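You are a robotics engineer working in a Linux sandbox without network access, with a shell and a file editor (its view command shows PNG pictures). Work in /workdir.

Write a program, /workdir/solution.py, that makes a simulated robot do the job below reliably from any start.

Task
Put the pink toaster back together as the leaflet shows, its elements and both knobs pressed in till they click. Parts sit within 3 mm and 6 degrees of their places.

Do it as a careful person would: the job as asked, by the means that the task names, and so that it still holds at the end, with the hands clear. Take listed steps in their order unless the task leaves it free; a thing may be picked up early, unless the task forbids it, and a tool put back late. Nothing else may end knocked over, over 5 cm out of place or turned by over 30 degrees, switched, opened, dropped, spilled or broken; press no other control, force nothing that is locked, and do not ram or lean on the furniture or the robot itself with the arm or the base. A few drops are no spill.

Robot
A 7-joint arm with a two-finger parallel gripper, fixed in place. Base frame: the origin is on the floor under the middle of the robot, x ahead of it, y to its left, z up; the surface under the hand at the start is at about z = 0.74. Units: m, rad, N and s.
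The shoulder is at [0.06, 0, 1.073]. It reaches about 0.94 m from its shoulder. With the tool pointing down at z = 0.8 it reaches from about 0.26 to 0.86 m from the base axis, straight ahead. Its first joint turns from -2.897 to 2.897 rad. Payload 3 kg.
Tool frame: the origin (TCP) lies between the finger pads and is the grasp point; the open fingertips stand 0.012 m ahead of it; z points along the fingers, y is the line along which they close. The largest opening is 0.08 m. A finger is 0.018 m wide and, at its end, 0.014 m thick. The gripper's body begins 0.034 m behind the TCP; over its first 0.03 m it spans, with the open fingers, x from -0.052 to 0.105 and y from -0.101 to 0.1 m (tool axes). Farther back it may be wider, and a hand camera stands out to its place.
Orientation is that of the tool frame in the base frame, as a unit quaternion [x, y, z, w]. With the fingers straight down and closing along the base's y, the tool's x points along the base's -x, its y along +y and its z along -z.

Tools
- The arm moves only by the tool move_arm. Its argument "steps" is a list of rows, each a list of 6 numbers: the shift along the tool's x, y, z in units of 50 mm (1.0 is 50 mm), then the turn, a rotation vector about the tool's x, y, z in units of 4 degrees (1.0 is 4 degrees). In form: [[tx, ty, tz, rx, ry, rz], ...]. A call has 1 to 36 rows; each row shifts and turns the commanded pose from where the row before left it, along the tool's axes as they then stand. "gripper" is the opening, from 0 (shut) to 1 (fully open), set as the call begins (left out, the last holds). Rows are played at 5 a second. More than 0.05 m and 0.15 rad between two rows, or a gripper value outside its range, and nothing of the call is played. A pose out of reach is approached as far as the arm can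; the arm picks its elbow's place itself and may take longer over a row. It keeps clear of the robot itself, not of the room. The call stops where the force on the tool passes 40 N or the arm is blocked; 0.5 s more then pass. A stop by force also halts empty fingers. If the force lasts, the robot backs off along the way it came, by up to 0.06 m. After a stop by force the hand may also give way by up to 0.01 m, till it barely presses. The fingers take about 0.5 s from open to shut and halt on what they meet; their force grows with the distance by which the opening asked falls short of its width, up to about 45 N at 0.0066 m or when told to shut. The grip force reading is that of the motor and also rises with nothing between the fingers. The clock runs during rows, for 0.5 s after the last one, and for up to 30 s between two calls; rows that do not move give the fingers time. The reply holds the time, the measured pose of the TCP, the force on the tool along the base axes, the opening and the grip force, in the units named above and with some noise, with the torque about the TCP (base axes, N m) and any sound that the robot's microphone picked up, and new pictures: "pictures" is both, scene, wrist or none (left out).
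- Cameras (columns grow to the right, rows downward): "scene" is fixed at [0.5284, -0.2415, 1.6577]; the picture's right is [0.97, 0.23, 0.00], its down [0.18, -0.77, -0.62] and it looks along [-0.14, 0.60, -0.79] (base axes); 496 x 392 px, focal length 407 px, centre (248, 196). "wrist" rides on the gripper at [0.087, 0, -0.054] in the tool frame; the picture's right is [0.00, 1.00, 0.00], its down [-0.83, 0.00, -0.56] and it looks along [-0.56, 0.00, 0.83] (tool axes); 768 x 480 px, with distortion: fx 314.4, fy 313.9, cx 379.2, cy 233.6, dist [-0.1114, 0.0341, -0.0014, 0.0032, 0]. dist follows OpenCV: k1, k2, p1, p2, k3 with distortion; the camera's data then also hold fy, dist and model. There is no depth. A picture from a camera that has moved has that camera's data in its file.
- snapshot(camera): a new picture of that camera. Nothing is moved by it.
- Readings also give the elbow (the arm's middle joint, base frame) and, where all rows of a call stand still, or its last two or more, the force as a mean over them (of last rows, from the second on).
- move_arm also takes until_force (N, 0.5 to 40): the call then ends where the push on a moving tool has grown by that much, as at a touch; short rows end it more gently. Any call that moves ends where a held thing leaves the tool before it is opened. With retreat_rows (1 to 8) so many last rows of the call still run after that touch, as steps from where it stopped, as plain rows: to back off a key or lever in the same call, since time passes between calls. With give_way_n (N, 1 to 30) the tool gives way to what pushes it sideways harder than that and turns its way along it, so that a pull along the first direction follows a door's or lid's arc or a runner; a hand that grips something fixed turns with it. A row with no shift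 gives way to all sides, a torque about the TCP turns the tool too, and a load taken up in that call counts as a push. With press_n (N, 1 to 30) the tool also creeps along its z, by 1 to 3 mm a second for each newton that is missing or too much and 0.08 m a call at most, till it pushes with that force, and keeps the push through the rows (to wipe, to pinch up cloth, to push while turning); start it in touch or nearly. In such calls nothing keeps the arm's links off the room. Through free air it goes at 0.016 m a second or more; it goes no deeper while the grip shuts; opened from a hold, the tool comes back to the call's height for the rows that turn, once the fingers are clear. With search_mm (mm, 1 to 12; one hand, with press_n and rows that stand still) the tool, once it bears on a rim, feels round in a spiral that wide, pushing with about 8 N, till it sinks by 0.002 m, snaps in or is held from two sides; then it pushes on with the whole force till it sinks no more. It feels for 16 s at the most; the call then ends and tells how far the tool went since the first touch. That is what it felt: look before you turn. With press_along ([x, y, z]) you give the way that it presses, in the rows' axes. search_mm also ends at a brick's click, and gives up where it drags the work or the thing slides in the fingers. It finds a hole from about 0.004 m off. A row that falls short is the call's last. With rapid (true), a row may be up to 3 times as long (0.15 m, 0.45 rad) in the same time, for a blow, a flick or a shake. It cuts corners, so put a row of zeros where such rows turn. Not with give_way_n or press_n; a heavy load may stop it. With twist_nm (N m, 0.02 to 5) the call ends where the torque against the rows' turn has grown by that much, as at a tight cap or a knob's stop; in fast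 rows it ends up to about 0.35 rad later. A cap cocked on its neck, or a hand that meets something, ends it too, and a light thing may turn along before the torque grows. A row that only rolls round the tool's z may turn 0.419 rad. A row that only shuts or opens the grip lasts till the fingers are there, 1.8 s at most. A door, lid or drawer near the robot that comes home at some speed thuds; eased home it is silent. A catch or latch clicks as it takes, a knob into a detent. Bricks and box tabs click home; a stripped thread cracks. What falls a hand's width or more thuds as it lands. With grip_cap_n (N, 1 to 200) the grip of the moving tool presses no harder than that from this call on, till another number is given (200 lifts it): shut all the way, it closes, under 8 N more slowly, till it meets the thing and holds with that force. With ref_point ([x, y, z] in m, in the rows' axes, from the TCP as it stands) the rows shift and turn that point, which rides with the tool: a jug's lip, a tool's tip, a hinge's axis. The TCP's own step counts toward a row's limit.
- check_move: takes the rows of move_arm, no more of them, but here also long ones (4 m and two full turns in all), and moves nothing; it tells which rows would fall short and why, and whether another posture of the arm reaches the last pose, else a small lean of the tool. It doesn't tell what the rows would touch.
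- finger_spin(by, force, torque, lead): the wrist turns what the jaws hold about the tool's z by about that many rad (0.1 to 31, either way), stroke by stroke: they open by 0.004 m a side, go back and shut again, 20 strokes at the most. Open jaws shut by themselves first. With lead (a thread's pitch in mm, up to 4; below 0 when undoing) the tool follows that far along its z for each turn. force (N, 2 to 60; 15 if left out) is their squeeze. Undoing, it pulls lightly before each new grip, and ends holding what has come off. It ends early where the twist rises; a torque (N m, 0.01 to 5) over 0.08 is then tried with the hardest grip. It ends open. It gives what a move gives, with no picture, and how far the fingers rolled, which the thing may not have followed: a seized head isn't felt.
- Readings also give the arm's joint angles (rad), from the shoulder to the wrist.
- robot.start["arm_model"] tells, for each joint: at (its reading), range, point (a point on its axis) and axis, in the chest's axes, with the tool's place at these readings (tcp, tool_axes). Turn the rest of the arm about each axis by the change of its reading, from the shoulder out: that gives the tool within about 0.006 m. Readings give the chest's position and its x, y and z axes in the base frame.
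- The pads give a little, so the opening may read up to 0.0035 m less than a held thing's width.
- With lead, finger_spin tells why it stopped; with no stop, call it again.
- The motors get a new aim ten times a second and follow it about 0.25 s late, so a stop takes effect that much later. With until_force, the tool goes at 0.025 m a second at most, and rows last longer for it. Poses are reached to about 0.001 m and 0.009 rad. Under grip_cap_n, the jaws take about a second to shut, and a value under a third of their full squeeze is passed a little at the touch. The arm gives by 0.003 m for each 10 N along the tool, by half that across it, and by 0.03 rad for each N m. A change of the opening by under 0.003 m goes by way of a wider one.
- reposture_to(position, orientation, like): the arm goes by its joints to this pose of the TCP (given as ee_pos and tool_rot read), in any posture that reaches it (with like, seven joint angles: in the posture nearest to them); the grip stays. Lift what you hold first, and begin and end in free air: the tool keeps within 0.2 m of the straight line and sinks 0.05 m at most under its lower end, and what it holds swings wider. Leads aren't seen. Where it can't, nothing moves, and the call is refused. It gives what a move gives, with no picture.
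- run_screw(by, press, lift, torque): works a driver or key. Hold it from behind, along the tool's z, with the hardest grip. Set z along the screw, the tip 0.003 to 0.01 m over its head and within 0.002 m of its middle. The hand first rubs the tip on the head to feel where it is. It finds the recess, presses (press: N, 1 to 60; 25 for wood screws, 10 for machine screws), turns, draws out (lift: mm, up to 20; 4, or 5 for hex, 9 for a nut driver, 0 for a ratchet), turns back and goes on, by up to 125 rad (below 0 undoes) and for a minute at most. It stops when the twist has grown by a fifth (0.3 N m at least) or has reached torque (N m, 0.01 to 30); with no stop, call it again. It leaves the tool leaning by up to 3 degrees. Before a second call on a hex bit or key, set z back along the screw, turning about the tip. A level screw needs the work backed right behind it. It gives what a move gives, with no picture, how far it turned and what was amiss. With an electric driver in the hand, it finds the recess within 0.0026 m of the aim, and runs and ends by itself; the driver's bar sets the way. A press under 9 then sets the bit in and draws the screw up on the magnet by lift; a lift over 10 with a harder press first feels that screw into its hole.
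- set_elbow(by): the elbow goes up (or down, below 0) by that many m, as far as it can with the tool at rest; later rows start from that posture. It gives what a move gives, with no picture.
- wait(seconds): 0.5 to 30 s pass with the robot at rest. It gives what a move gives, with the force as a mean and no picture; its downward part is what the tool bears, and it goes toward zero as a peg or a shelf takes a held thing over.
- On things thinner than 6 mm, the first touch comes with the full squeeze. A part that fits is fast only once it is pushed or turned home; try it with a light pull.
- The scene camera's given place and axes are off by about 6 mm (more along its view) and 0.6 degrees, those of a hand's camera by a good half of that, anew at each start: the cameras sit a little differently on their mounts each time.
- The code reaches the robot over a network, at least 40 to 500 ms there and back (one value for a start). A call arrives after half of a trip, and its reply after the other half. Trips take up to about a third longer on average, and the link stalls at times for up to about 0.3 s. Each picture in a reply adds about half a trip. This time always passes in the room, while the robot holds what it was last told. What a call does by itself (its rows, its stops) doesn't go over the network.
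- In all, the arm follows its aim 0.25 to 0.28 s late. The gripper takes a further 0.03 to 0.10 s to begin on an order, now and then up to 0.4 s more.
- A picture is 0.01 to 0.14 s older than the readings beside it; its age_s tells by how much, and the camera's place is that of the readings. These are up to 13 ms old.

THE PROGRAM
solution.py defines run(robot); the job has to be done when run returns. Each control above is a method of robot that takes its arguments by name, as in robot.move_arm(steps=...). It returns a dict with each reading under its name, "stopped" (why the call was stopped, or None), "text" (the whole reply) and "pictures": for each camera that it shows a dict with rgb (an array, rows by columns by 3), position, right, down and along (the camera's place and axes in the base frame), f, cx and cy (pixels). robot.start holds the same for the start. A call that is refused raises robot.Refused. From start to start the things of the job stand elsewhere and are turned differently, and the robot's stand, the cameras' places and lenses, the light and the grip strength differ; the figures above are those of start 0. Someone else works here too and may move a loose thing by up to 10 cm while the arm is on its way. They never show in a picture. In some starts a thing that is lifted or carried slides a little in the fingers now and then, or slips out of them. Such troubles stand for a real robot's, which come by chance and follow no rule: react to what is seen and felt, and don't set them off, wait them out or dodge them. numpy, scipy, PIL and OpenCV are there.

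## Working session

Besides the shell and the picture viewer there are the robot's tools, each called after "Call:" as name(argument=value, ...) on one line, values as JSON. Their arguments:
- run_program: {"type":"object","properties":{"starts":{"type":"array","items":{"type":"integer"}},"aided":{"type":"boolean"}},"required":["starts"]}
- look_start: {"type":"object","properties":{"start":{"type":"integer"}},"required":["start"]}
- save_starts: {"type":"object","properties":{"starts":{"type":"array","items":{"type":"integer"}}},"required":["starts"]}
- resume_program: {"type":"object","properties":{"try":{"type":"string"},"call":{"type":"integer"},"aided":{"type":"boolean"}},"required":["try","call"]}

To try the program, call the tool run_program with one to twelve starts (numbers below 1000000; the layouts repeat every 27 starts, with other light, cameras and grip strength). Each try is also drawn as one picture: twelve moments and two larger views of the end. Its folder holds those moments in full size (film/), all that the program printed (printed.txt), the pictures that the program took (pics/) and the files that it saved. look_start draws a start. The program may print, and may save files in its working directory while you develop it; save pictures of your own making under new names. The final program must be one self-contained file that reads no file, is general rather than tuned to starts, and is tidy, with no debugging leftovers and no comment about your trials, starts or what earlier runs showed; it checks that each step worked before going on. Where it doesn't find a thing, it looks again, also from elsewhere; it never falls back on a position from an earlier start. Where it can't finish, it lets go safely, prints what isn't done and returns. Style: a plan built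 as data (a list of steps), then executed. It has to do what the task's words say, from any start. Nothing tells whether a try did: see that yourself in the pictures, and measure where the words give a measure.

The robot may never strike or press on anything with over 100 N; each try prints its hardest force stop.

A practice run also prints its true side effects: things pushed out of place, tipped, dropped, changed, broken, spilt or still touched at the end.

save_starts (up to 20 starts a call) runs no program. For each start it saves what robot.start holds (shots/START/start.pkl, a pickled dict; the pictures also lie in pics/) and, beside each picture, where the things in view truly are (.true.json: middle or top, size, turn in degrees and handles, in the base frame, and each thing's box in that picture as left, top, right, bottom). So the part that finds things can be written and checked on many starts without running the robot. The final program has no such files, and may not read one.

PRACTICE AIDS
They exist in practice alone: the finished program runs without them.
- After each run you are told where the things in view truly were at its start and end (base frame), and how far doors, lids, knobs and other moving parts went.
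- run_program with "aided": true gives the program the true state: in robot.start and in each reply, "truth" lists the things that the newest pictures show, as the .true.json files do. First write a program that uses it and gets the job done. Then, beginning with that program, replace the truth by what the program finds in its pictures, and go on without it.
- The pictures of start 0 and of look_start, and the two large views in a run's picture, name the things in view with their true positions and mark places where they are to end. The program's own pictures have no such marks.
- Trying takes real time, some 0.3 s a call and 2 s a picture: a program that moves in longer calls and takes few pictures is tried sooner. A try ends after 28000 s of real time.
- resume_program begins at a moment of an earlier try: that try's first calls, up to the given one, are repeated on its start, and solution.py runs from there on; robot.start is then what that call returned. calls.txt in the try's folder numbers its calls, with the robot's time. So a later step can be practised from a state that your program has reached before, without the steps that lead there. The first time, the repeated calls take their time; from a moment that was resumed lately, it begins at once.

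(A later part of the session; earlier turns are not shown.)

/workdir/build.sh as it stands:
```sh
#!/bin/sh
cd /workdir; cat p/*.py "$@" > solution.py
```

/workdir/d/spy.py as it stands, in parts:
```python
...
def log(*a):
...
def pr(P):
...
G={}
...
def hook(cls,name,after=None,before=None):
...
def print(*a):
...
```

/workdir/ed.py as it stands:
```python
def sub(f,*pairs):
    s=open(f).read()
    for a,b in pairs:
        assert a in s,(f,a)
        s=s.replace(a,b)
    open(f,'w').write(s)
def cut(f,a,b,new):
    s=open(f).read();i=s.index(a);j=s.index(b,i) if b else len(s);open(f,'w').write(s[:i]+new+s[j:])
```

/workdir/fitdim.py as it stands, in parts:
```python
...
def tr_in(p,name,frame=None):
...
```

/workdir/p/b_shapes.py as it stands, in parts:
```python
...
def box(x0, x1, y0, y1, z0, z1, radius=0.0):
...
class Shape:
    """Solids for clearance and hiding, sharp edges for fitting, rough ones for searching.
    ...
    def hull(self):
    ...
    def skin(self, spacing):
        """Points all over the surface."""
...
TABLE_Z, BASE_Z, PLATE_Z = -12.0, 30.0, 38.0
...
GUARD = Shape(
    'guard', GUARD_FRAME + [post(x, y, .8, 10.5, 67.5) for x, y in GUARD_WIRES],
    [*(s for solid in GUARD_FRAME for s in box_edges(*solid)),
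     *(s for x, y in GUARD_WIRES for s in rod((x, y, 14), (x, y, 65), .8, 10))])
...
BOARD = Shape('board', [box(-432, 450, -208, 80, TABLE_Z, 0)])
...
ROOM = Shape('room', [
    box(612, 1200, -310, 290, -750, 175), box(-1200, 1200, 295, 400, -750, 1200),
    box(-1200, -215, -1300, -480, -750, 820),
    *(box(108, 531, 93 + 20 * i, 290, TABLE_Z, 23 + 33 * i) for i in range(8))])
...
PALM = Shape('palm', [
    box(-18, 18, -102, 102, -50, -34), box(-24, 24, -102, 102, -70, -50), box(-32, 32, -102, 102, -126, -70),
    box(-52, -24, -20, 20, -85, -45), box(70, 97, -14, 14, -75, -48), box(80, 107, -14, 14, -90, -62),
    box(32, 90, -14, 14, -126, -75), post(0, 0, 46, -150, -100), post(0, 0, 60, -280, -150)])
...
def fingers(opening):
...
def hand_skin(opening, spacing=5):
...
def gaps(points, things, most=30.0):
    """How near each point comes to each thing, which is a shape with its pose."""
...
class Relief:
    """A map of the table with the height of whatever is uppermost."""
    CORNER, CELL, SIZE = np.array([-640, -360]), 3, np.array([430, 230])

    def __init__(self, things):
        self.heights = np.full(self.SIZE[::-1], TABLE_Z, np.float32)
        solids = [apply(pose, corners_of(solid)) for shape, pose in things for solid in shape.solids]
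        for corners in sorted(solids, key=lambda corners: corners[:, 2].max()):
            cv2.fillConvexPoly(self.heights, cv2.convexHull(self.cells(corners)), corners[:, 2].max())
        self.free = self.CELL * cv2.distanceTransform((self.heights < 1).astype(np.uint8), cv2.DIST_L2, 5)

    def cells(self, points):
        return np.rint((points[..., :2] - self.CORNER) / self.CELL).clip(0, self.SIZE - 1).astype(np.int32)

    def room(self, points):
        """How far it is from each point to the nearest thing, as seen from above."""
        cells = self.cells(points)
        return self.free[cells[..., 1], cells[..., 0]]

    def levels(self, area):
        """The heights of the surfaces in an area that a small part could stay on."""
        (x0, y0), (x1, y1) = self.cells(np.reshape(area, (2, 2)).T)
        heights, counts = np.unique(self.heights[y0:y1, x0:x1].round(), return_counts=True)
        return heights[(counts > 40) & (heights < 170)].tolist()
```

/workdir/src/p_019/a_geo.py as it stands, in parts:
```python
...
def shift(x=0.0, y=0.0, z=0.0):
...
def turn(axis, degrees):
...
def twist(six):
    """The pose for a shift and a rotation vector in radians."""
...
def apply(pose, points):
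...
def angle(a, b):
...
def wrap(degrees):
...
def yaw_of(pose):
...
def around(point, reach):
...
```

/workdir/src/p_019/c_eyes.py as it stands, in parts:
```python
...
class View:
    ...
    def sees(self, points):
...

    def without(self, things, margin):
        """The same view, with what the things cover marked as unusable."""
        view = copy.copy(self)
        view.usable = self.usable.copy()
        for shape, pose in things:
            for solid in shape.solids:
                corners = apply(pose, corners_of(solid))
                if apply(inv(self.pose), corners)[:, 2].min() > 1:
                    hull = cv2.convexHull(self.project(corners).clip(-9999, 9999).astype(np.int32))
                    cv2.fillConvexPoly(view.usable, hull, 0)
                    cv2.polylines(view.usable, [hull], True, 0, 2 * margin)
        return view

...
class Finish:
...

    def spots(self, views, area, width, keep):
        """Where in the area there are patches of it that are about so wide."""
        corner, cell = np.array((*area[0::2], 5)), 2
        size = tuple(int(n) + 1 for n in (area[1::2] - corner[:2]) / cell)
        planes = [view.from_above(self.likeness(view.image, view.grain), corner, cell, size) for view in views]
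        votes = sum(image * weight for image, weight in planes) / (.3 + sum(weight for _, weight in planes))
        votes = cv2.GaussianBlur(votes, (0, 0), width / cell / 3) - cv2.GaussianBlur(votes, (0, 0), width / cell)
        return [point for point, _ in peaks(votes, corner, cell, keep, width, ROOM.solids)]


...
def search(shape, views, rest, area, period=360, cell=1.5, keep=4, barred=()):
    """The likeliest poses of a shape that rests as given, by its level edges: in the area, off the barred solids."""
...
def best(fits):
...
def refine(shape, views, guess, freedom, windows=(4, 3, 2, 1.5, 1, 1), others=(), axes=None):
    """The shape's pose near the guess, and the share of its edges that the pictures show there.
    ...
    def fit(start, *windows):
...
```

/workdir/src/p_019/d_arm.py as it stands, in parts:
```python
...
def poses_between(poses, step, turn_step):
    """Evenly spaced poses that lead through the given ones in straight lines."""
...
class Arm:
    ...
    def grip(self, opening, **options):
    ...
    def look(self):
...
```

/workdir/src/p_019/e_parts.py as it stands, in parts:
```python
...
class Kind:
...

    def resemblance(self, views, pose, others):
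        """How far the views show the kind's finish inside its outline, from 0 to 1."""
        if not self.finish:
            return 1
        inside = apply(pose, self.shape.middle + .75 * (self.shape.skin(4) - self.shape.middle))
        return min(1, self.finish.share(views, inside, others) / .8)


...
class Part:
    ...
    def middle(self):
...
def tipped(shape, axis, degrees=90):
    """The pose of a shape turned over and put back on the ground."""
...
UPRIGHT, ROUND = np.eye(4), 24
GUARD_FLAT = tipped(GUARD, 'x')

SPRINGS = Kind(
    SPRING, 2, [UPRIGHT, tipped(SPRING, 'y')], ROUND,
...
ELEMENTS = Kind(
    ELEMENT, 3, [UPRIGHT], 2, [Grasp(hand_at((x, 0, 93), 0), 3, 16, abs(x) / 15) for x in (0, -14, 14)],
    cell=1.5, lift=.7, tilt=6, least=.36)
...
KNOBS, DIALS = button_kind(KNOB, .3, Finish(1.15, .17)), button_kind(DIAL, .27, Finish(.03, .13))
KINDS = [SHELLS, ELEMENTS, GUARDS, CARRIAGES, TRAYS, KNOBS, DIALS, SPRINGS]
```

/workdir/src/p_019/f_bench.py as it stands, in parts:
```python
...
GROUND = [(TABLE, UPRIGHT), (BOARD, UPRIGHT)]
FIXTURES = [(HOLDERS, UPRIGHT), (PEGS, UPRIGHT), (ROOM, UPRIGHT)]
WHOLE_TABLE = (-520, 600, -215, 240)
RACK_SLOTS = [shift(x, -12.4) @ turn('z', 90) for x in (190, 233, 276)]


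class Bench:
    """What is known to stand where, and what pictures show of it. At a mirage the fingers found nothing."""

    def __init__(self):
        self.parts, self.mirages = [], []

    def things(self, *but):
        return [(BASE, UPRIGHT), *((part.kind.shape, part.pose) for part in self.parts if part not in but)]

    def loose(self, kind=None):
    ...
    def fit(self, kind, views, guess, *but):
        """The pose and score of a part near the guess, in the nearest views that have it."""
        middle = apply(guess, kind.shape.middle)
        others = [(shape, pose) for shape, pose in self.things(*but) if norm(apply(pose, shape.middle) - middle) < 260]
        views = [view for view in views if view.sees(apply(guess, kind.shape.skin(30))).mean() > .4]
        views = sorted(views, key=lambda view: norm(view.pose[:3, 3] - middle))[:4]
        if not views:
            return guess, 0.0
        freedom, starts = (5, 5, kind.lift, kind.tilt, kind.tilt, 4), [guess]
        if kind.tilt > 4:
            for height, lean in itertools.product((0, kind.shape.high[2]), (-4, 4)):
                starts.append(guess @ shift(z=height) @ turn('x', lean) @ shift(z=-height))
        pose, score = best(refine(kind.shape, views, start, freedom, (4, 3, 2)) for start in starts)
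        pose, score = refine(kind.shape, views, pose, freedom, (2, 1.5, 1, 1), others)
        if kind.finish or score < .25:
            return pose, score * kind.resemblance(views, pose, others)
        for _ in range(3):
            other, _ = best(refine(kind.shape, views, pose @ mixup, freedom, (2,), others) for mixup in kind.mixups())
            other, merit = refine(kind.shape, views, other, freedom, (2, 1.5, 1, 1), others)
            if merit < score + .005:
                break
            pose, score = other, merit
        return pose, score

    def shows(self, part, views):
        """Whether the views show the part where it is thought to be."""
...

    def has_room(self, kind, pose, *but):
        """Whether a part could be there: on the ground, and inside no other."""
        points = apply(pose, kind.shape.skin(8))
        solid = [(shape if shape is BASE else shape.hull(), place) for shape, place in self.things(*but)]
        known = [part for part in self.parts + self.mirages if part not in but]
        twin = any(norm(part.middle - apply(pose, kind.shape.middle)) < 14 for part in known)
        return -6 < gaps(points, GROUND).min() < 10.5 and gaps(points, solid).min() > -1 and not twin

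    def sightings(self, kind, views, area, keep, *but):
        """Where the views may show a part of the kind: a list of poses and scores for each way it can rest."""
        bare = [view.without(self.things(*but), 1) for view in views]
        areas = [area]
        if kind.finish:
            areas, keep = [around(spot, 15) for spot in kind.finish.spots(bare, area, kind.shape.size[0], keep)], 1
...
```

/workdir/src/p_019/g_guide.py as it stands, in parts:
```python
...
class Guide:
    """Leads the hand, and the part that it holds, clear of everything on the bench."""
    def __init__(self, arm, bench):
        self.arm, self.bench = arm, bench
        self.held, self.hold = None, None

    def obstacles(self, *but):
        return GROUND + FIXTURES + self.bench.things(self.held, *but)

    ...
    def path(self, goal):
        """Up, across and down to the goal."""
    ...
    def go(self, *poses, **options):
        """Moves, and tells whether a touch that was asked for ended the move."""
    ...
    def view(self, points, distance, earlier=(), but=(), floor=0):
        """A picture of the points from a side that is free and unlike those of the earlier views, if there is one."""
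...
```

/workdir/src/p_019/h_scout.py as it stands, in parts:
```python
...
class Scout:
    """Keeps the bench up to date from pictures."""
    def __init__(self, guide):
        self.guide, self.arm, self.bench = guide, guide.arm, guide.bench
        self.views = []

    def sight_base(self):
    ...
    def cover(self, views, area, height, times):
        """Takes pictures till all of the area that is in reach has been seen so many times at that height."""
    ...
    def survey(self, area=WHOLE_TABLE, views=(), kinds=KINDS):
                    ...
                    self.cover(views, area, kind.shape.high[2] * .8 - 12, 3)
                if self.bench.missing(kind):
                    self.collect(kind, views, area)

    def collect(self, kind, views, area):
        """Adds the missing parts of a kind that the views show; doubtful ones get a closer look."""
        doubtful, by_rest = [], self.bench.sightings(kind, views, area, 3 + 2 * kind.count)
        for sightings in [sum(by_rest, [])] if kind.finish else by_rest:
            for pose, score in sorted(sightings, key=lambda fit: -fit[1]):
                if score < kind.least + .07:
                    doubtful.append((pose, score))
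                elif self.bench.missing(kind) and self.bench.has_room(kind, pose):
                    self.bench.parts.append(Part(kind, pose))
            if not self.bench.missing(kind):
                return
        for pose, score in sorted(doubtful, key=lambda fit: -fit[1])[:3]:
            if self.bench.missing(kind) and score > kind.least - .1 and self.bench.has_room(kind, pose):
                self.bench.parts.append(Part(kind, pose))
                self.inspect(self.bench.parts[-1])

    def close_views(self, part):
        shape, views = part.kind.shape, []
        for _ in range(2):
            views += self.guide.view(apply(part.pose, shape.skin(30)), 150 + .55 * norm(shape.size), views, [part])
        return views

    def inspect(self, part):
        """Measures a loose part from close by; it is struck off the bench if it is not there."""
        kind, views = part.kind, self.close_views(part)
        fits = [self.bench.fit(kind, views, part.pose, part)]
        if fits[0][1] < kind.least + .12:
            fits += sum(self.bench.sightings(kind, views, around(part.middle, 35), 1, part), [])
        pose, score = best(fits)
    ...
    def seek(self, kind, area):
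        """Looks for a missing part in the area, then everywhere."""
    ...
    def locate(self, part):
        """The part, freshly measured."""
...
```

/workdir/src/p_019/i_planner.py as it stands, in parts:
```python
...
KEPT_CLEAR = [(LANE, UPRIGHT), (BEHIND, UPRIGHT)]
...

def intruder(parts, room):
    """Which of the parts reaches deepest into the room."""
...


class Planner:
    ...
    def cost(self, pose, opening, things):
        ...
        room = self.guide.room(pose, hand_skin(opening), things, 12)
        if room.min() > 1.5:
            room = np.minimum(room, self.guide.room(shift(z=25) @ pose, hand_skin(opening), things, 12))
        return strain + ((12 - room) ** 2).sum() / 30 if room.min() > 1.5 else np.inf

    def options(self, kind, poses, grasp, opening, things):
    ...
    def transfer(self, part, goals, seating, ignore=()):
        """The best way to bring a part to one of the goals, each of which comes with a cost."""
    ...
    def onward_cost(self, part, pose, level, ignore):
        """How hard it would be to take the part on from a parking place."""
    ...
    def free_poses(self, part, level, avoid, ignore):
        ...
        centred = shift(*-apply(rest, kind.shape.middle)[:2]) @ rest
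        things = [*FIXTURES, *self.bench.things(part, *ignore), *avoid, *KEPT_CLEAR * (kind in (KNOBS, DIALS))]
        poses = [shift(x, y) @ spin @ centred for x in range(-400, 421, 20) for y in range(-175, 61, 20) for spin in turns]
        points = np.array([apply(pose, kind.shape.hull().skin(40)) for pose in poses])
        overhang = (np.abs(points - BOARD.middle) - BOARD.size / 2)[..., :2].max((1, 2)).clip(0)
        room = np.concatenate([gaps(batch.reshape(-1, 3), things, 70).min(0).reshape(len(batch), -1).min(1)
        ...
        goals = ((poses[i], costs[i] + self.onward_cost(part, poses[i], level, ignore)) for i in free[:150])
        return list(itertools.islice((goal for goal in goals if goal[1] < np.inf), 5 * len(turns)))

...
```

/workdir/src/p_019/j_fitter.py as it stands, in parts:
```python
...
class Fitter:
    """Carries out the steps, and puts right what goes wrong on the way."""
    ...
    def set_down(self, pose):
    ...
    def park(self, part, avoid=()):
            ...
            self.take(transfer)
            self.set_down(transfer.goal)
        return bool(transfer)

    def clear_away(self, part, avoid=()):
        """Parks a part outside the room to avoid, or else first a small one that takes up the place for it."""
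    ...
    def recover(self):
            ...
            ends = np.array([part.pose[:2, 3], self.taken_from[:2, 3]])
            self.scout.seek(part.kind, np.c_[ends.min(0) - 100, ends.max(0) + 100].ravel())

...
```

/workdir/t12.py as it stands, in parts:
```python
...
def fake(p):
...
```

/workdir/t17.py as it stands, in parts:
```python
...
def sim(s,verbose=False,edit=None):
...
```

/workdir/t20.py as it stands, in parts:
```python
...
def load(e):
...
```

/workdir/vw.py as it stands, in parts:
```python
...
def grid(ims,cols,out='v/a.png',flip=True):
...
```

```bash
cd /workdir && python3 - <<'E'
from ed import *
cut('p/i_planner.py',"        things = [*FIXTURES, *self.bench.things(part, *ignore), *avoid,","        return list(itertools.islice((goal for",'''        relief = Relief([*FIXTURES, *self.bench.things(part, *ignore), *avoid, *KEPT_CLEAR * (kind in (KNOBS, DIALS))])
        footprint, free = np.unique(apply(centred, kind.shape.hull().skin(8)).round() * (1, 1, 0), axis=0), []
        for x, y, spin in itertools.product(range(-400, 421, 20), range(-185, 61, 10), turns):
            points, pose = apply(shift(x, y) @ spin, footprint), shift(x, y) @ spin @ centred
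            room, way = min(70, relief.room(points).min()), norm(apply(pose, kind.shape.middle) - part.middle)
            if room > 10 and way > 25:
                overhang = max(0, (np.abs(points - BOARD.middle) - BOARD.size / 2)[:, :2].max())
                free.append((pose, (70 - room) / 8 + way / 150 + overhang / 12))
        free.sort(key=lambda goal: goal[1])
        goals = ((pose, cost + self.onward_cost(part, pose, level, ignore)) for pose, cost in free[:250])
''')
sub('p/i_planner.py',('''        if room.min() > 1.5:
            room = np.minimum(room, self.guide.room(shift(z=25) @ pose, hand_skin(opening), things, 12))
        return strain + ((12 - room) ** 2).sum() / 30 if room.min() > 1.5 else np.inf
''','''        if room.min() < 1.5 or any(pokes(*thing, pose, opening) for thing, gap in zip(things, room) if gap < 7.5):
            return np.inf
        room = np.minimum(room, self.guide.room(shift(z=25) @ pose, hand_skin(opening), things, 12))
        return strain + ((12 - room) ** 2).sum() / 30 if room.min() > 1.5 else np.inf
'''),
('''def intruder(parts, room):''','''def pokes(shape, place, hand, opening):
    """Whether a thing that is thin enough to pass between the points of the hand's skin reaches into the hand."""
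    body = [(PALM, hand), (fingers(round(opening)), hand)]
    return shape.size.max() < 300 and gaps(apply(place, shape.skin(4)), body, 2).min() < 1


def intruder(parts, room):'''))
E
nproc; free -g | head -2; (for l in "0 1 2 3 4 5 6 7 8" "9 10 11 12 13 14 15 16 17" "18 19 20 21 22 23 24 25 26"; do OMP_NUM_THREADS=1 python3 t17.py $l > o_$(echo $l|cut -d' ' -f1).txt 2>&1 & done; wait); cat o_0.txt o_9.txt o_18.txt | cut -c1-420
```

```text
2
               total        used        free      shared  buff/cache   available
Mem:               3           0           3           0           0           3
0 33s FAIL front spring: the shell is in the way and cannot be moved
1 31s FAIL front spring: the shell is in the way and cannot be moved
2 8s 
3 24s PARK shell [-280    6  127] h180 l34>[-344   17  127] h120 l34 | PARK dial [  12 -176   19] h181 l-25>[-240    5   19] h300 l-25
4 30s PARK guard [507 -73  17] h60 l20>[ 105 -185   29] h180 l20 | PARK guard [  60 -185   23] h180 l-45>[  60 -175   82] h270 l45 | PARK guard [  96 -185   82] h180 l45>[  40 -165   74] h180 l-45
5 28s PARK shell [-280    6  127] h180 l34>[-328   -5  127] h180 l34
6 21s FAIL front spring: the shell is in the way and cannot be moved
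7 17s PARK knob [-9 99  4] h276 l0>[-140 -185   16] h180 l0 | PARK dial [ -41 -193   19] h170 l-25>[-260   15   19] h210 l-25
8 39s PARK guard [500 -62  17] h76 l0>[ -15 -155   29] h180 l0 | PARK guard [ -60 -155   29] h180 l-45>[ -48 -161   82] h300 l45 | PARK guard [  -9 -157   82] h210 l45>[ -57 -155   74] h150 l-45 | PARK knob [  75 -174   19] h179 l-25>[ 160 -185   19] h150 l-25
9 16s PARK knob [ -52 -201   16] h165 l0>[-120 -185   16] h165 l0
10 21s PARK knob [  46 -202   19] h147 l-25>[ 160 -185   19] h135 l-25
11 16s PARK dial [ 105 -192   19] h168 l-25>[ 160 -185   19] h150 l-25
12 39s PARK guard [ 500 -129   17] h80 l0>[ 120 -185   29] h0 l0 | PARK guard [ 100 -185   23] h180 l-45>[  95 -167   82] h300 l45 | PARK guard [ 131 -157   82] h30 l-45>[ 100 -165   74] h0 l45 | PARK knob [ -35 -173   19] h185 l-25>[-240   -5   19] h195 l-25
13 24s PARK guard [511  13  17] h79 l34>[ 112 -171   57] h120 l-56 | PARK guard [  89 -203   82] h30 l45>[ 100 -165   74] h180 l-45 | PARK dial [ -19 -201   19] h169 l-25>[-260   25   19] h270 l-25
14 43s PARK knob [  38 -192   16] h152 l0>[ -80 -155   16] h150 l0 | PARK shell [-302    6  127] h180 l20>[  90 -165  127] h180 l20 | PARK spring [-284   84   16] h270 l-45>[-262   51   28] h240 l-45
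15 10s PARK dial [   4 -190   19] h172 l-25>[-140 -185   19] h195 l-25
16 15s PARK knob [ -13 -177   16] h161 l0>[-140 -175   16] h180 l0
17 47s PARK shell [-312    6  127] h180 l0>[-400   25  127] h180 l0
18 24s PARK guard [506 -39  17] h121 l-45>[ 140 -169   82] h270 l45 | PARK guard [ 176 -185   82] h180 l45>[  80 -175   74] h180 l-45
19 18s PARK dial [ -46 -178   19] h167 l-25>[-140 -185   19] h180 l-25
20 38s PARK guard [503 -59  17] h43 l0>[   5 -185   29] h180 l0 | PARK guard [ -40 -185   23] h180 l-45>[  40 -175   82] h270 l45 | PARK guard [  76 -185   82] h180 l45>[ -20 -165   74] h180 l-45
21 37s PARK shell [-280    6  127] h180 l34>[-312   19  127] h150 l34
22 37s PARK guard [ 499 -127   17] h238 l0>[  15 -185   29] h180 l0 | PARK guard [  20 -185   29] h180 l-45>[  12 -171   82] h300 l45 | PARK guard [  51 -167   82] h210 l45>[  20 -165   74] h180 l-45
23 45s PARK shell [-302    6  127] h180 l20>[-350   -5  127] h180 l20 | PARK knob [  81 -187   19] h176 l-25>[ 160 -185   19] h150 l-25
24 10s 
25 36s PARK shell [-302    6  127] h180 l20>[-350    5  127] h180 l20
26 47s PARK shell [-302    6  127] h180 l20>[-350   -5  127] h180 l20 | PARK guard [ 494 -120   17] h256 l0>[  95 -185   29] h180 l0 | PARK guard [ 100 -185   29] h180 l-45>[ 106 -193   82] h30 l45 | PARK guard [ 102 -154   82] h120 l-45>[  83 -175   74] h30 l45 | PARK knob [ -36 -201   19] h165 l-25>[-260   25   19] h270 l-25
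```

```bash
cd /workdir && cat > t25.py <<'E'
from t17 import *
ims=[]
def edit(f):
    r=Relief(GROUND+FIXTURES+f.bench.things());im=cv2.applyColorMap(((r.heights+12).clip(0,60)*4).astype(np.uint8),cv2.COLORMAP_VIRIDIS)[::-1,:,::-1]
    ims.append(cv2.resize(im,None,fx=2,fy=2,interpolation=0));print(f.arm.shoulder.round(),[(p.kind.shape.name,p.middle[:2].round()) for p in f.bench.parts if p.kind.finish])
    old=f.planner.free_poses
    def fp(part,level,avoid,ignore):
        g=old(part,level,avoid,ignore);print('  free',part.kind.shape.name,level,len(avoid),[p.kind.shape.name for p in ignore],len(g),[(P[:2,3].round(),round(yaw_of(P)),round(c,1)) for P,c in g[:3]]);return g
    f.planner.free_poses=fp
for s in sys.argv[1:]: sim(int(s),edit=edit)
grid(ims,2,flip=False)
E
python3 t25.py 0 1 6 2>&1 | cut -c1-250 | grep -v 'free spring'
```

```text
[ 126. -585.  321.] [('spring', array([-248.,  106.])), ('spring', array([-163.,  -78.])), ('knob', array([-181.,  105.])), ('dial', array([ -58., -187.]))]
  free shell 0 9 [] 0 []
  free shell 0 9 ['spring', 'knob', 'dial'] 0 []
0 19s FAIL front spring: the shell is in the way and cannot be moved
[ 225. -585.  321.] [('spring', array([ -85., -170.])), ('knob', array([ -23., -185.])), ('dial', array([-126.,   97.])), ('spring', array([-279.,  107.]))]
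  free shell 0 9 [] 0 []
  free shell 0 9 ['knob', 'dial', 'spring'] 0 []
1 18s FAIL front spring: the shell is in the way and cannot be moved
[ 233. -567.  321.] [('spring', array([-119., -207.])), ('knob', array([-177., -198.])), ('dial', array([-167., -100.])), ('spring', array([-320.,  100.]))]
  free shell 0 9 [] 0 []
  free shell 0 9 ['knob', 'dial', 'spring'] 0 []
6 13s FAIL front spring: the shell is in the way and cannot be moved
```

View /workdir/v/a.png

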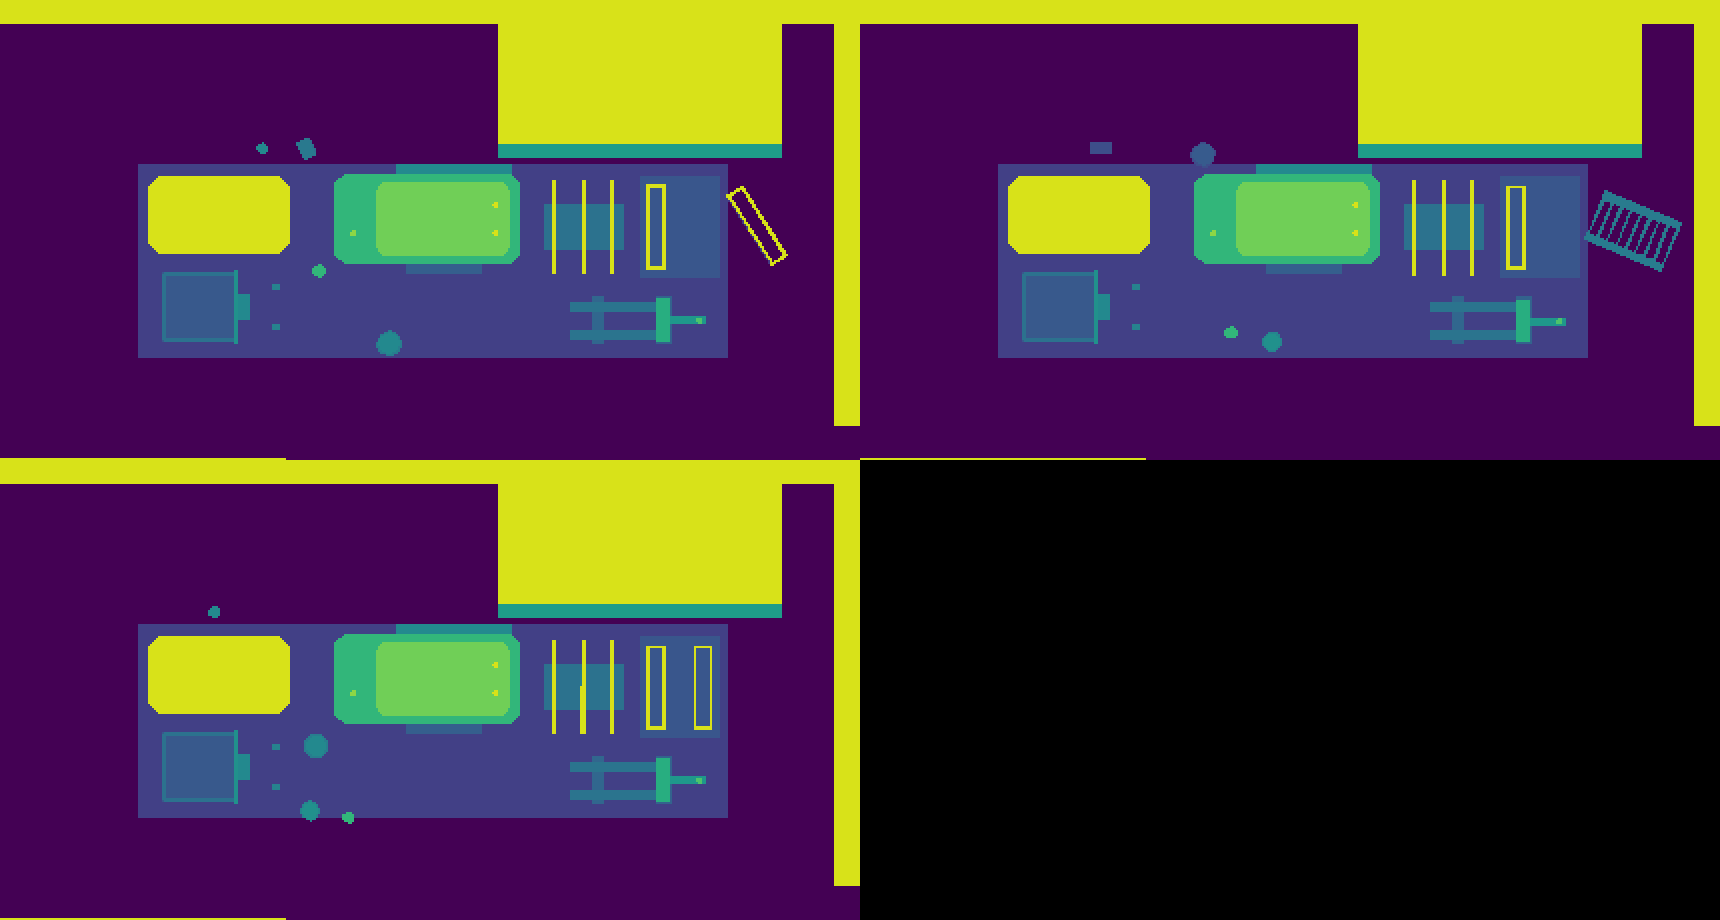

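```bash
cd /workdir && python3 - <<'E'
from ed import *
sub('p/b_shapes.py',('''    """A map of the table with the height of whatever is uppermost."""''','''    """A map of the table with the height of whatever is uppermost, save for what hangs above a ceiling."""'''),
('def __init__(self, things):\n        self.heights','def __init__(self, things, ceiling=np.inf):\n        self.heights'),
('''            cv2.fillConvexPoly(self.heights, cv2.convexHull(self.cells(corners)), corners[:, 2].max())''',
'''            if corners[:, 2].min() < ceiling:
                cv2.fillConvexPoly(self.heights, cv2.convexHull(self.cells(corners)), corners[:, 2].max())'''))
sub('p/i_planner.py',('''        relief = Relief([*FIXTURES, *self.bench.things(part, *ignore), *avoid, *KEPT_CLEAR * (kind in (KNOBS, DIALS))])
        footprint, free = np.unique(apply(centred, kind.shape.hull().skin(8)).round() * (1, 1, 0), axis=0), []
''','''        things = [*FIXTURES, *self.bench.things(part, *ignore), *avoid, *KEPT_CLEAR * (kind in (KNOBS, DIALS))]
        body, free = apply(centred, kind.shape.hull().skin(8)), []
        relief, footprint = Relief(things, body[:, 2].max() + 15), np.unique(body.round() * (1, 1, 0), axis=0)
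'''))
E
OMP_NUM_THREADS=1 python3 t17.py 0 1 6 3 > o_0.txt & OMP_NUM_THREADS=1 python3 t17.py 5 14 17 21 ; wait; cat /workdir/o_0.txt
```

```text
5 23s PARK shell [-282    6  127] h180 l20>[ 106 -160  127] h210 l20
14 34s PARK knob [  38 -192   16] h152 l0>[-140 -155   16] h165 l0 | PARK shell [-302    6  127] h180 l20>[  70 -165  127] h180 l20 | PARK spring [-284   84   16] h270 l-45>[-262   51   28] h240 l-45
17 28s PARK shell [-312    6  127] h180 l0>[-380   15  127] h180 l0
21 21s PARK shell [-282    6  127] h180 l20>[  70 -185  127] h180 l20
0 34s PARK shell [-312    6  127] h180 l0>[  80 -155  127] h180 l0 | PARK dial [ -58 -187   19] h162 l-25>[-140 -185   19] h165 l-25 | PARK knob [-181  105    6] h116 l-0>[-240   15   18] h300 l-0
1 60s PARK knob [ -23 -185   19] h164 l-25>[-140 -165   19] h180 l-25 | PARK shell [-302    6  127] h180 l20>[  90 -165  127] h180 l20 | PARK spring [-279  101    6] h268 l-30>[-237   43   19] h150 l15 | PARK spring [-244   38   18] h240 l-53>[-251   20   23] h210 l37 | PARK dial [-126   97    4] h96 l0>[-240   25   16] h165 l0 | PARK guard [523 -20  17] h157 l-45>[ 404 -165   57] h-0 l45 | PARK guard [ 420 -129   82] h90 l-45>[ 430 -158   74] h240 l45
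6 15s PARK shell [-302    6  127] h180 l20>[  90 -165  127] h180 l20
3 14s PARK shell [-280    6  127] h180 l34>[-344   17  127] h120 l34 | PARK dial [  12 -176   19] h181 l-25>[-240    5   19] h300 l-25
```

```bash
cd /workdir && python3 - <<'E'
from ed import *
sub('p/c_eyes.py',('''    def without(self, things, margin):
        """The same view, with what the things cover marked as unusable."""''','''    def without(self, things, margin, above=-np.inf):
        """The same view, with what the things cover marked as unusable, as far as they rise above a height."""'''),
('''                if apply(inv(self.pose), corners)[:, 2].min() > 1:''','''                if corners[:, 2].max() > above and apply(inv(self.pose), corners)[:, 2].min() > 1:'''),
('''    def spots(self, views, area, width, keep):
        """Where in the area there are patches of it that are about so wide."""
        corner, cell = np.array((*area[0::2], 5)), 2''','''    def spots(self, views, area, height, width, keep):
        """Where in the area, at about that height, there are patches of it that are about so wide."""
        corner, cell = np.array((*area[0::2], height)), 2'''))
sub('p/e_parts.py',('''    def resemblance(self, views, pose, others):''','''    def guesses(self, views, area, floors, keep):
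        """Rough poses of such a part on any of the floors: a list for each way it can rest."""
        areas = [area]
        if self.finish:
            spots = self.finish.spots(views, area, max(floors) + 5, self.shape.size[0], keep)
            areas, keep = [around(spot, 15) for spot in spots], 1
        for rest in self.rests[:1] + self.rests[:0:-1]:
            period = 360 if rest[2, 2] < .9 else 1 if self.symmetry == ROUND else 360 / self.symmetry
            yield RACK_SLOTS if self is ELEMENTS and rest is UPRIGHT else [
                guess for area, floor in itertools.product(areas, floors)
                for guess in search(self.shape, views, shift(z=floor) @ rest, area, period, self.cell, keep, ROOM.solids)]

    def resemblance(self, views, pose, others):'''),
("GUARD_FLAT = tipped(GUARD, 'x')\n","GUARD_FLAT = tipped(GUARD, 'x')\nRACK_SLOTS = [shift(x, -12.4) @ turn('z', 90) for x in (190, 233, 276)]\n"))
sub('p/f_bench.py',("RACK_SLOTS = [shift(x, -12.4) @ turn('z', 90) for x in (190, 233, 276)]\n",""))
cut('p/f_bench.py',"        areas = [area]\n",None,'''        for guesses in kind.guesses(bare, area, (0, TABLE_Z), keep):
            fits = [self.fit(kind, views, guess, *but) for guess in guesses if self.has_room(kind, guess, *but)]
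            yield [(pose, score) for pose, score in fits if self.has_room(kind, pose, *but)]

    def bears(self, kind, pose):
        """Whether a part could have come to rest there, on the ground or on other things."""
        gap = gaps(apply(pose, kind.shape.skin(4)), GROUND + FIXTURES + self.things()).min()
        return -6 < gap < 6 and not self.has_twin(kind, pose)

    def lean(self, kind, views, guess):
        """The pose and score of a part that is tilted against the guess."""
        about, views = shift(*apply(guess, kind.shape.middle)), nearest(views, kind.shape, guess)
        starts = [about @ twist(np.radians((0, 0, 0, *tilt, 0))) @ inv(about) @ guess
                  for tilt in itertools.product(range(-24, 25, 8), repeat=2)]
        return best(refine(kind.shape, views, start, (8, 8, 10, 8, 8, 5), (4, 3)) for start in starts) if views else (guess, 0)

    def fallen(self, kind, views, area):
        """Where the views may show a part that has dropped, perhaps onto other things or against them."""
        guesses = []
        for floor in Relief(GROUND + FIXTURES + self.things()).levels(area) if kind.finish else (-6, 10, 25, 40):
            bare = [view.without(self.things(), 1, floor + 8) for view in views]
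            guesses += sum(kind.guesses(bare, area, [floor], 3), [])
        if not kind.finish:
            leaning = sorted((self.lean(kind, views, guess) for guess in guesses), key=lambda fit: -fit[1])
            guesses = [pose for pose, _ in leaning[:8]]
        fits = [self.fit(kind, views, guess) for guess in guesses if self.bears(kind, guess)]
        return [(pose, score) for pose, score in fits if self.bears(kind, pose)]
''')
sub('p/f_bench.py',('''        views = [view for view in views if view.sees(apply(guess, kind.shape.skin(30))).mean() > .4]
        views = sorted(views, key=lambda view: norm(view.pose[:3, 3] - middle))[:4]
''','''        views = nearest(views, kind.shape, guess)
'''),
('''class Bench:''','''def nearest(views, shape, pose):
    """The few nearest views that have a good part of a shape in them."""
    views = [view for view in views if view.sees(apply(pose, shape.skin(30))).mean() > .4]
    return sorted(views, key=lambda view: norm(view.pose[:3, 3] - apply(pose, shape.middle)))[:4]


class Bench:'''),
('''    def has_room(self, kind, pose, *but):''','''    def has_twin(self, kind, pose, *but):
        known = [part for part in self.parts + self.mirages if part not in but]
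        return any(norm(part.middle - apply(pose, kind.shape.middle)) < 14 for part in known)

    def has_room(self, kind, pose, *but):'''),
('''        known = [part for part in self.parts + self.mirages if part not in but]
        twin = any(norm(part.middle - apply(pose, kind.shape.middle)) < 14 for part in known)
        return -6 < gaps(points, GROUND).min() < 10.5 and gaps(points, solid).min() > -1 and not twin''',
'''        free = gaps(points, solid).min() > -1 and not self.has_twin(kind, pose, *but)
        return free and -6 < gaps(points, GROUND).min() < 10.5'''))
cut('p/h_scout.py',"                if self.bench.missing(kind):\n                    self.collect(","    def close_views",'''                if self.bench.missing(kind):
                    by_rest = self.bench.sightings(kind, views, area, 3 + 2 * kind.count)
                    self.collect(kind, [sum(by_rest, [])] if kind.finish else by_rest, self.bench.has_room)

    def collect(self, kind, groups, plausible):
        """Adds the missing parts of a kind from groups of sightings; doubtful ones get a closer look."""
        doubtful = []
        for sightings in groups:
            for pose, score in sorted(sightings, key=lambda fit: -fit[1]):
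                if score < kind.least + .07:
                    doubtful.append((pose, score))
                elif self.bench.missing(kind) and plausible(kind, pose):
                    self.bench.parts.append(Part(kind, pose))
            if not self.bench.missing(kind):
                return
        for pose, score in sorted(doubtful, key=lambda fit: -fit[1])[:3]:
            if self.bench.missing(kind) and score > kind.least - .1 and plausible(kind, pose):
                self.bench.parts.append(Part(kind, pose))
                self.inspect(self.bench.parts[-1])

    def retrieve(self, kind, area, top):
        """Looks for a part that has dropped over the area, keeping the hand above the height that it fell from."""
        views, missing = [], self.bench.missing(kind)
        self.guide.barred = [(Shape('unknown', [box(*area, 0, top)]), UPRIGHT)]
        for area, height, times in ((area, 5, 2), (area, 50, 4), (WHOLE_TABLE, 5, 2)):
            if self.bench.missing(kind) == missing:
                self.cover(views, area, height, times)
                self.collect(kind, [self.bench.fallen(kind, views, area)], self.bench.bears)
        self.guide.barred = []

''')
sub('p/g_guide.py',("self.held, self.hold = None, None","self.held, self.hold, self.barred = None, None, []"),
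("return GROUND + FIXTURES + self.bench.things(self.held, *but)","return GROUND + FIXTURES + self.barred + self.bench.things(self.held, *but)"))
sub('p/h_scout.py',("        self.views = []\n",""))
sub('p/j_fitter.py',('''            self.scout.seek(part.kind, np.c_[ends.min(0) - 100, ends.max(0) + 100].ravel())''',
'''            top = apply(part.pose, part.kind.shape.skin(30))[:, 2].max()
            self.scout.retrieve(part.kind, np.c_[ends.min(0) - 100, ends.max(0) + 100].ravel(), top - 40)'''),
('''            self.set_down(transfer.goal)
        return bool(transfer)''','''            self.set_down(transfer.goal)
            if not self.bench.shows(part, [self.arm.look()]):
                self.scout.locate(part)
        return bool(transfer)'''))
E
cat > t26.py <<'E'
"fallen search offline: t26.py START FIRST_PIC N kind"
from t12 import *
cv2.setNumThreads(1)
s,k,n=map(int,sys.argv[1:4]);kind={k.shape.name:k for k in KINDS}[sys.argv[4]]
P=[pic(s,i) for i in range(k,k+n)];arm,b,g,pl=fake(P[0]);V=[view(p) for p in P]
t=time.time();F=b.fallen(kind,V,(-270,200,-150,125));print(time.time()-t)
for Q,q in sorted(F,key=lambda f:-f[1])[:6]: print('%.2f'%q,apply(Q,kind.shape.middle).round(),angle(Q[:3,2],(0,0,1)).round())
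print(tr_in(P[2],kind.shape.name))
E
python3 t26.py 363 36 5 spring
```

```text
2.256183385848999
0.51 [46.  9. 53.] 0.0
0.45 [46.  8. 45.] 0.0
0.18 [-170.    5.   45.] 0.0
0.13 [-163.   -0.   37.] 90.0
0.10 [ 80.  10. 108.] 90.0
0.07 [-176.   12.   -4.] 90.0
[(array([46.63,  9.15, 52.78]), np.float64(-136.99209423310742), 0, [0.015, 0.015, 0.03])]
```

```bash
cd /workdir && cat > d/drop.py <<'E'


# ---- dev only: let go of each part once in mid-carry
G['most']=40;G['wall']=3300
_rng=None;_dropped=set()
KEEP=('back spring','front spring','carriage','back guard','front guard','middle element','shell')
_travel=Guide.travel
def _drop_travel(s,goal,**o):
    global _rng
    _rng=_rng or np.random.default_rng(int(abs(s.arm.robot.start['ee_pos'][0]*1e7+s.arm.frame[0,3]*1e4)))
    key=(G.get('step'),s.held and s.held.kind.shape.name)
    if s.held and key not in _dropped and norm((goal-s.arm.aim)[:2,3])>60:
        _dropped.add(key);P=poses_between([s.arm.aim,*s.path(goal)],40,7.5);k=_rng.integers(2,len(P)-1)
        s.go(*P[1:k+1]);log('FORCED',key,k,len(P),pr(s.held.pose));s.arm.grip(s.arm.opening+14);s.arm.grip(0);s.go(rest=1)
    return _travel(s,goal,**o)
Guide.travel=_drop_travel
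class Skip(BaseException): pass
def _retrieve(s,kind,area,top):
    views,missing=[],s.bench.missing(kind);s.guide.barred=[(Shape('unknown',[box(*area,0,top)]),UPRIGHT)];k0=s.arm.robot.k
    for height,times in ((5,2),(50,4)):
        s.cover(views,area,height,times)
    T={}
    for i in range(k0,s.arm.robot.k+1):
        th=_pk.load(open('v%03d.pkl'%i,'rb'))['truth'] or [];th=th['things'] if isinstance(th,dict) else th
        for t in th:
            c=apply(inv(s.arm.frame),np.array(t['centre'])*1e3)
            if kind.shape.name in t['name'] and all(norm(c-p.middle)>9 for p in s.bench.parts): T[tuple((c/20).round())]='%s y%.0f t%s'%(c.round(),wrap(t['yaw']-yaw_of(s.arm.frame)),t['tilt'])
    t0=_tm.time();F=sorted(s.bench.fallen(kind,views,area),key=lambda f:-f[1])
    log('FALLEN',kind.shape.name,'pics',k0+1,len(views),np.round(area),'%.0fs'%(_tm.time()-t0),'TRUE',list(T.values()),'GOT',['%.2f %s t%.0f'%(q,apply(P,kind.shape.middle).round(),angle(P[:3,2],(0,0,1))) for P,q in F[:2]])
    s.collect(kind,[F],s.bench.bears);s.guide.barred=[]
    if s.bench.missing(kind)==missing: raise Skip()
Scout.retrieve=_retrieve
_complete=Fitter.complete
def _comp(s,step):
    if step.label not in KEEP: return True
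    try: ok=_complete(s,step)
    except Skip: ok=False
    log('RESULT',step.label,ok)
    if not ok:
        if s.guide.held and s.arm.opening>1: s.set_down(s.taken_from)
        s.guide.held=None
        if step.kind.count==2 and len(s.bench.loose(step.kind))>1-(step.label.startswith('front')): 
            q=[p for p in s.bench.loose(step.kind) if G.get('last') is p]
            for p in q: p.fitted=True
        step.kind.count=sum(p.kind is step.kind for p in s.bench.parts)
    return True
Fitter.complete=_comp
hook(Fitter,'choose',lambda s,out,*a:G.update(last=out))
E
./build.sh d/spy.py d/drop.py && python3 -c "import solution" && python3 -c "print([(s,s%27) for s in (380,387,388,389,397,402,393,385)])"
```

```text
[(380, 2), (387, 9), (388, 10), (389, 11), (397, 19), (402, 24), (393, 15), (385, 7)]
```

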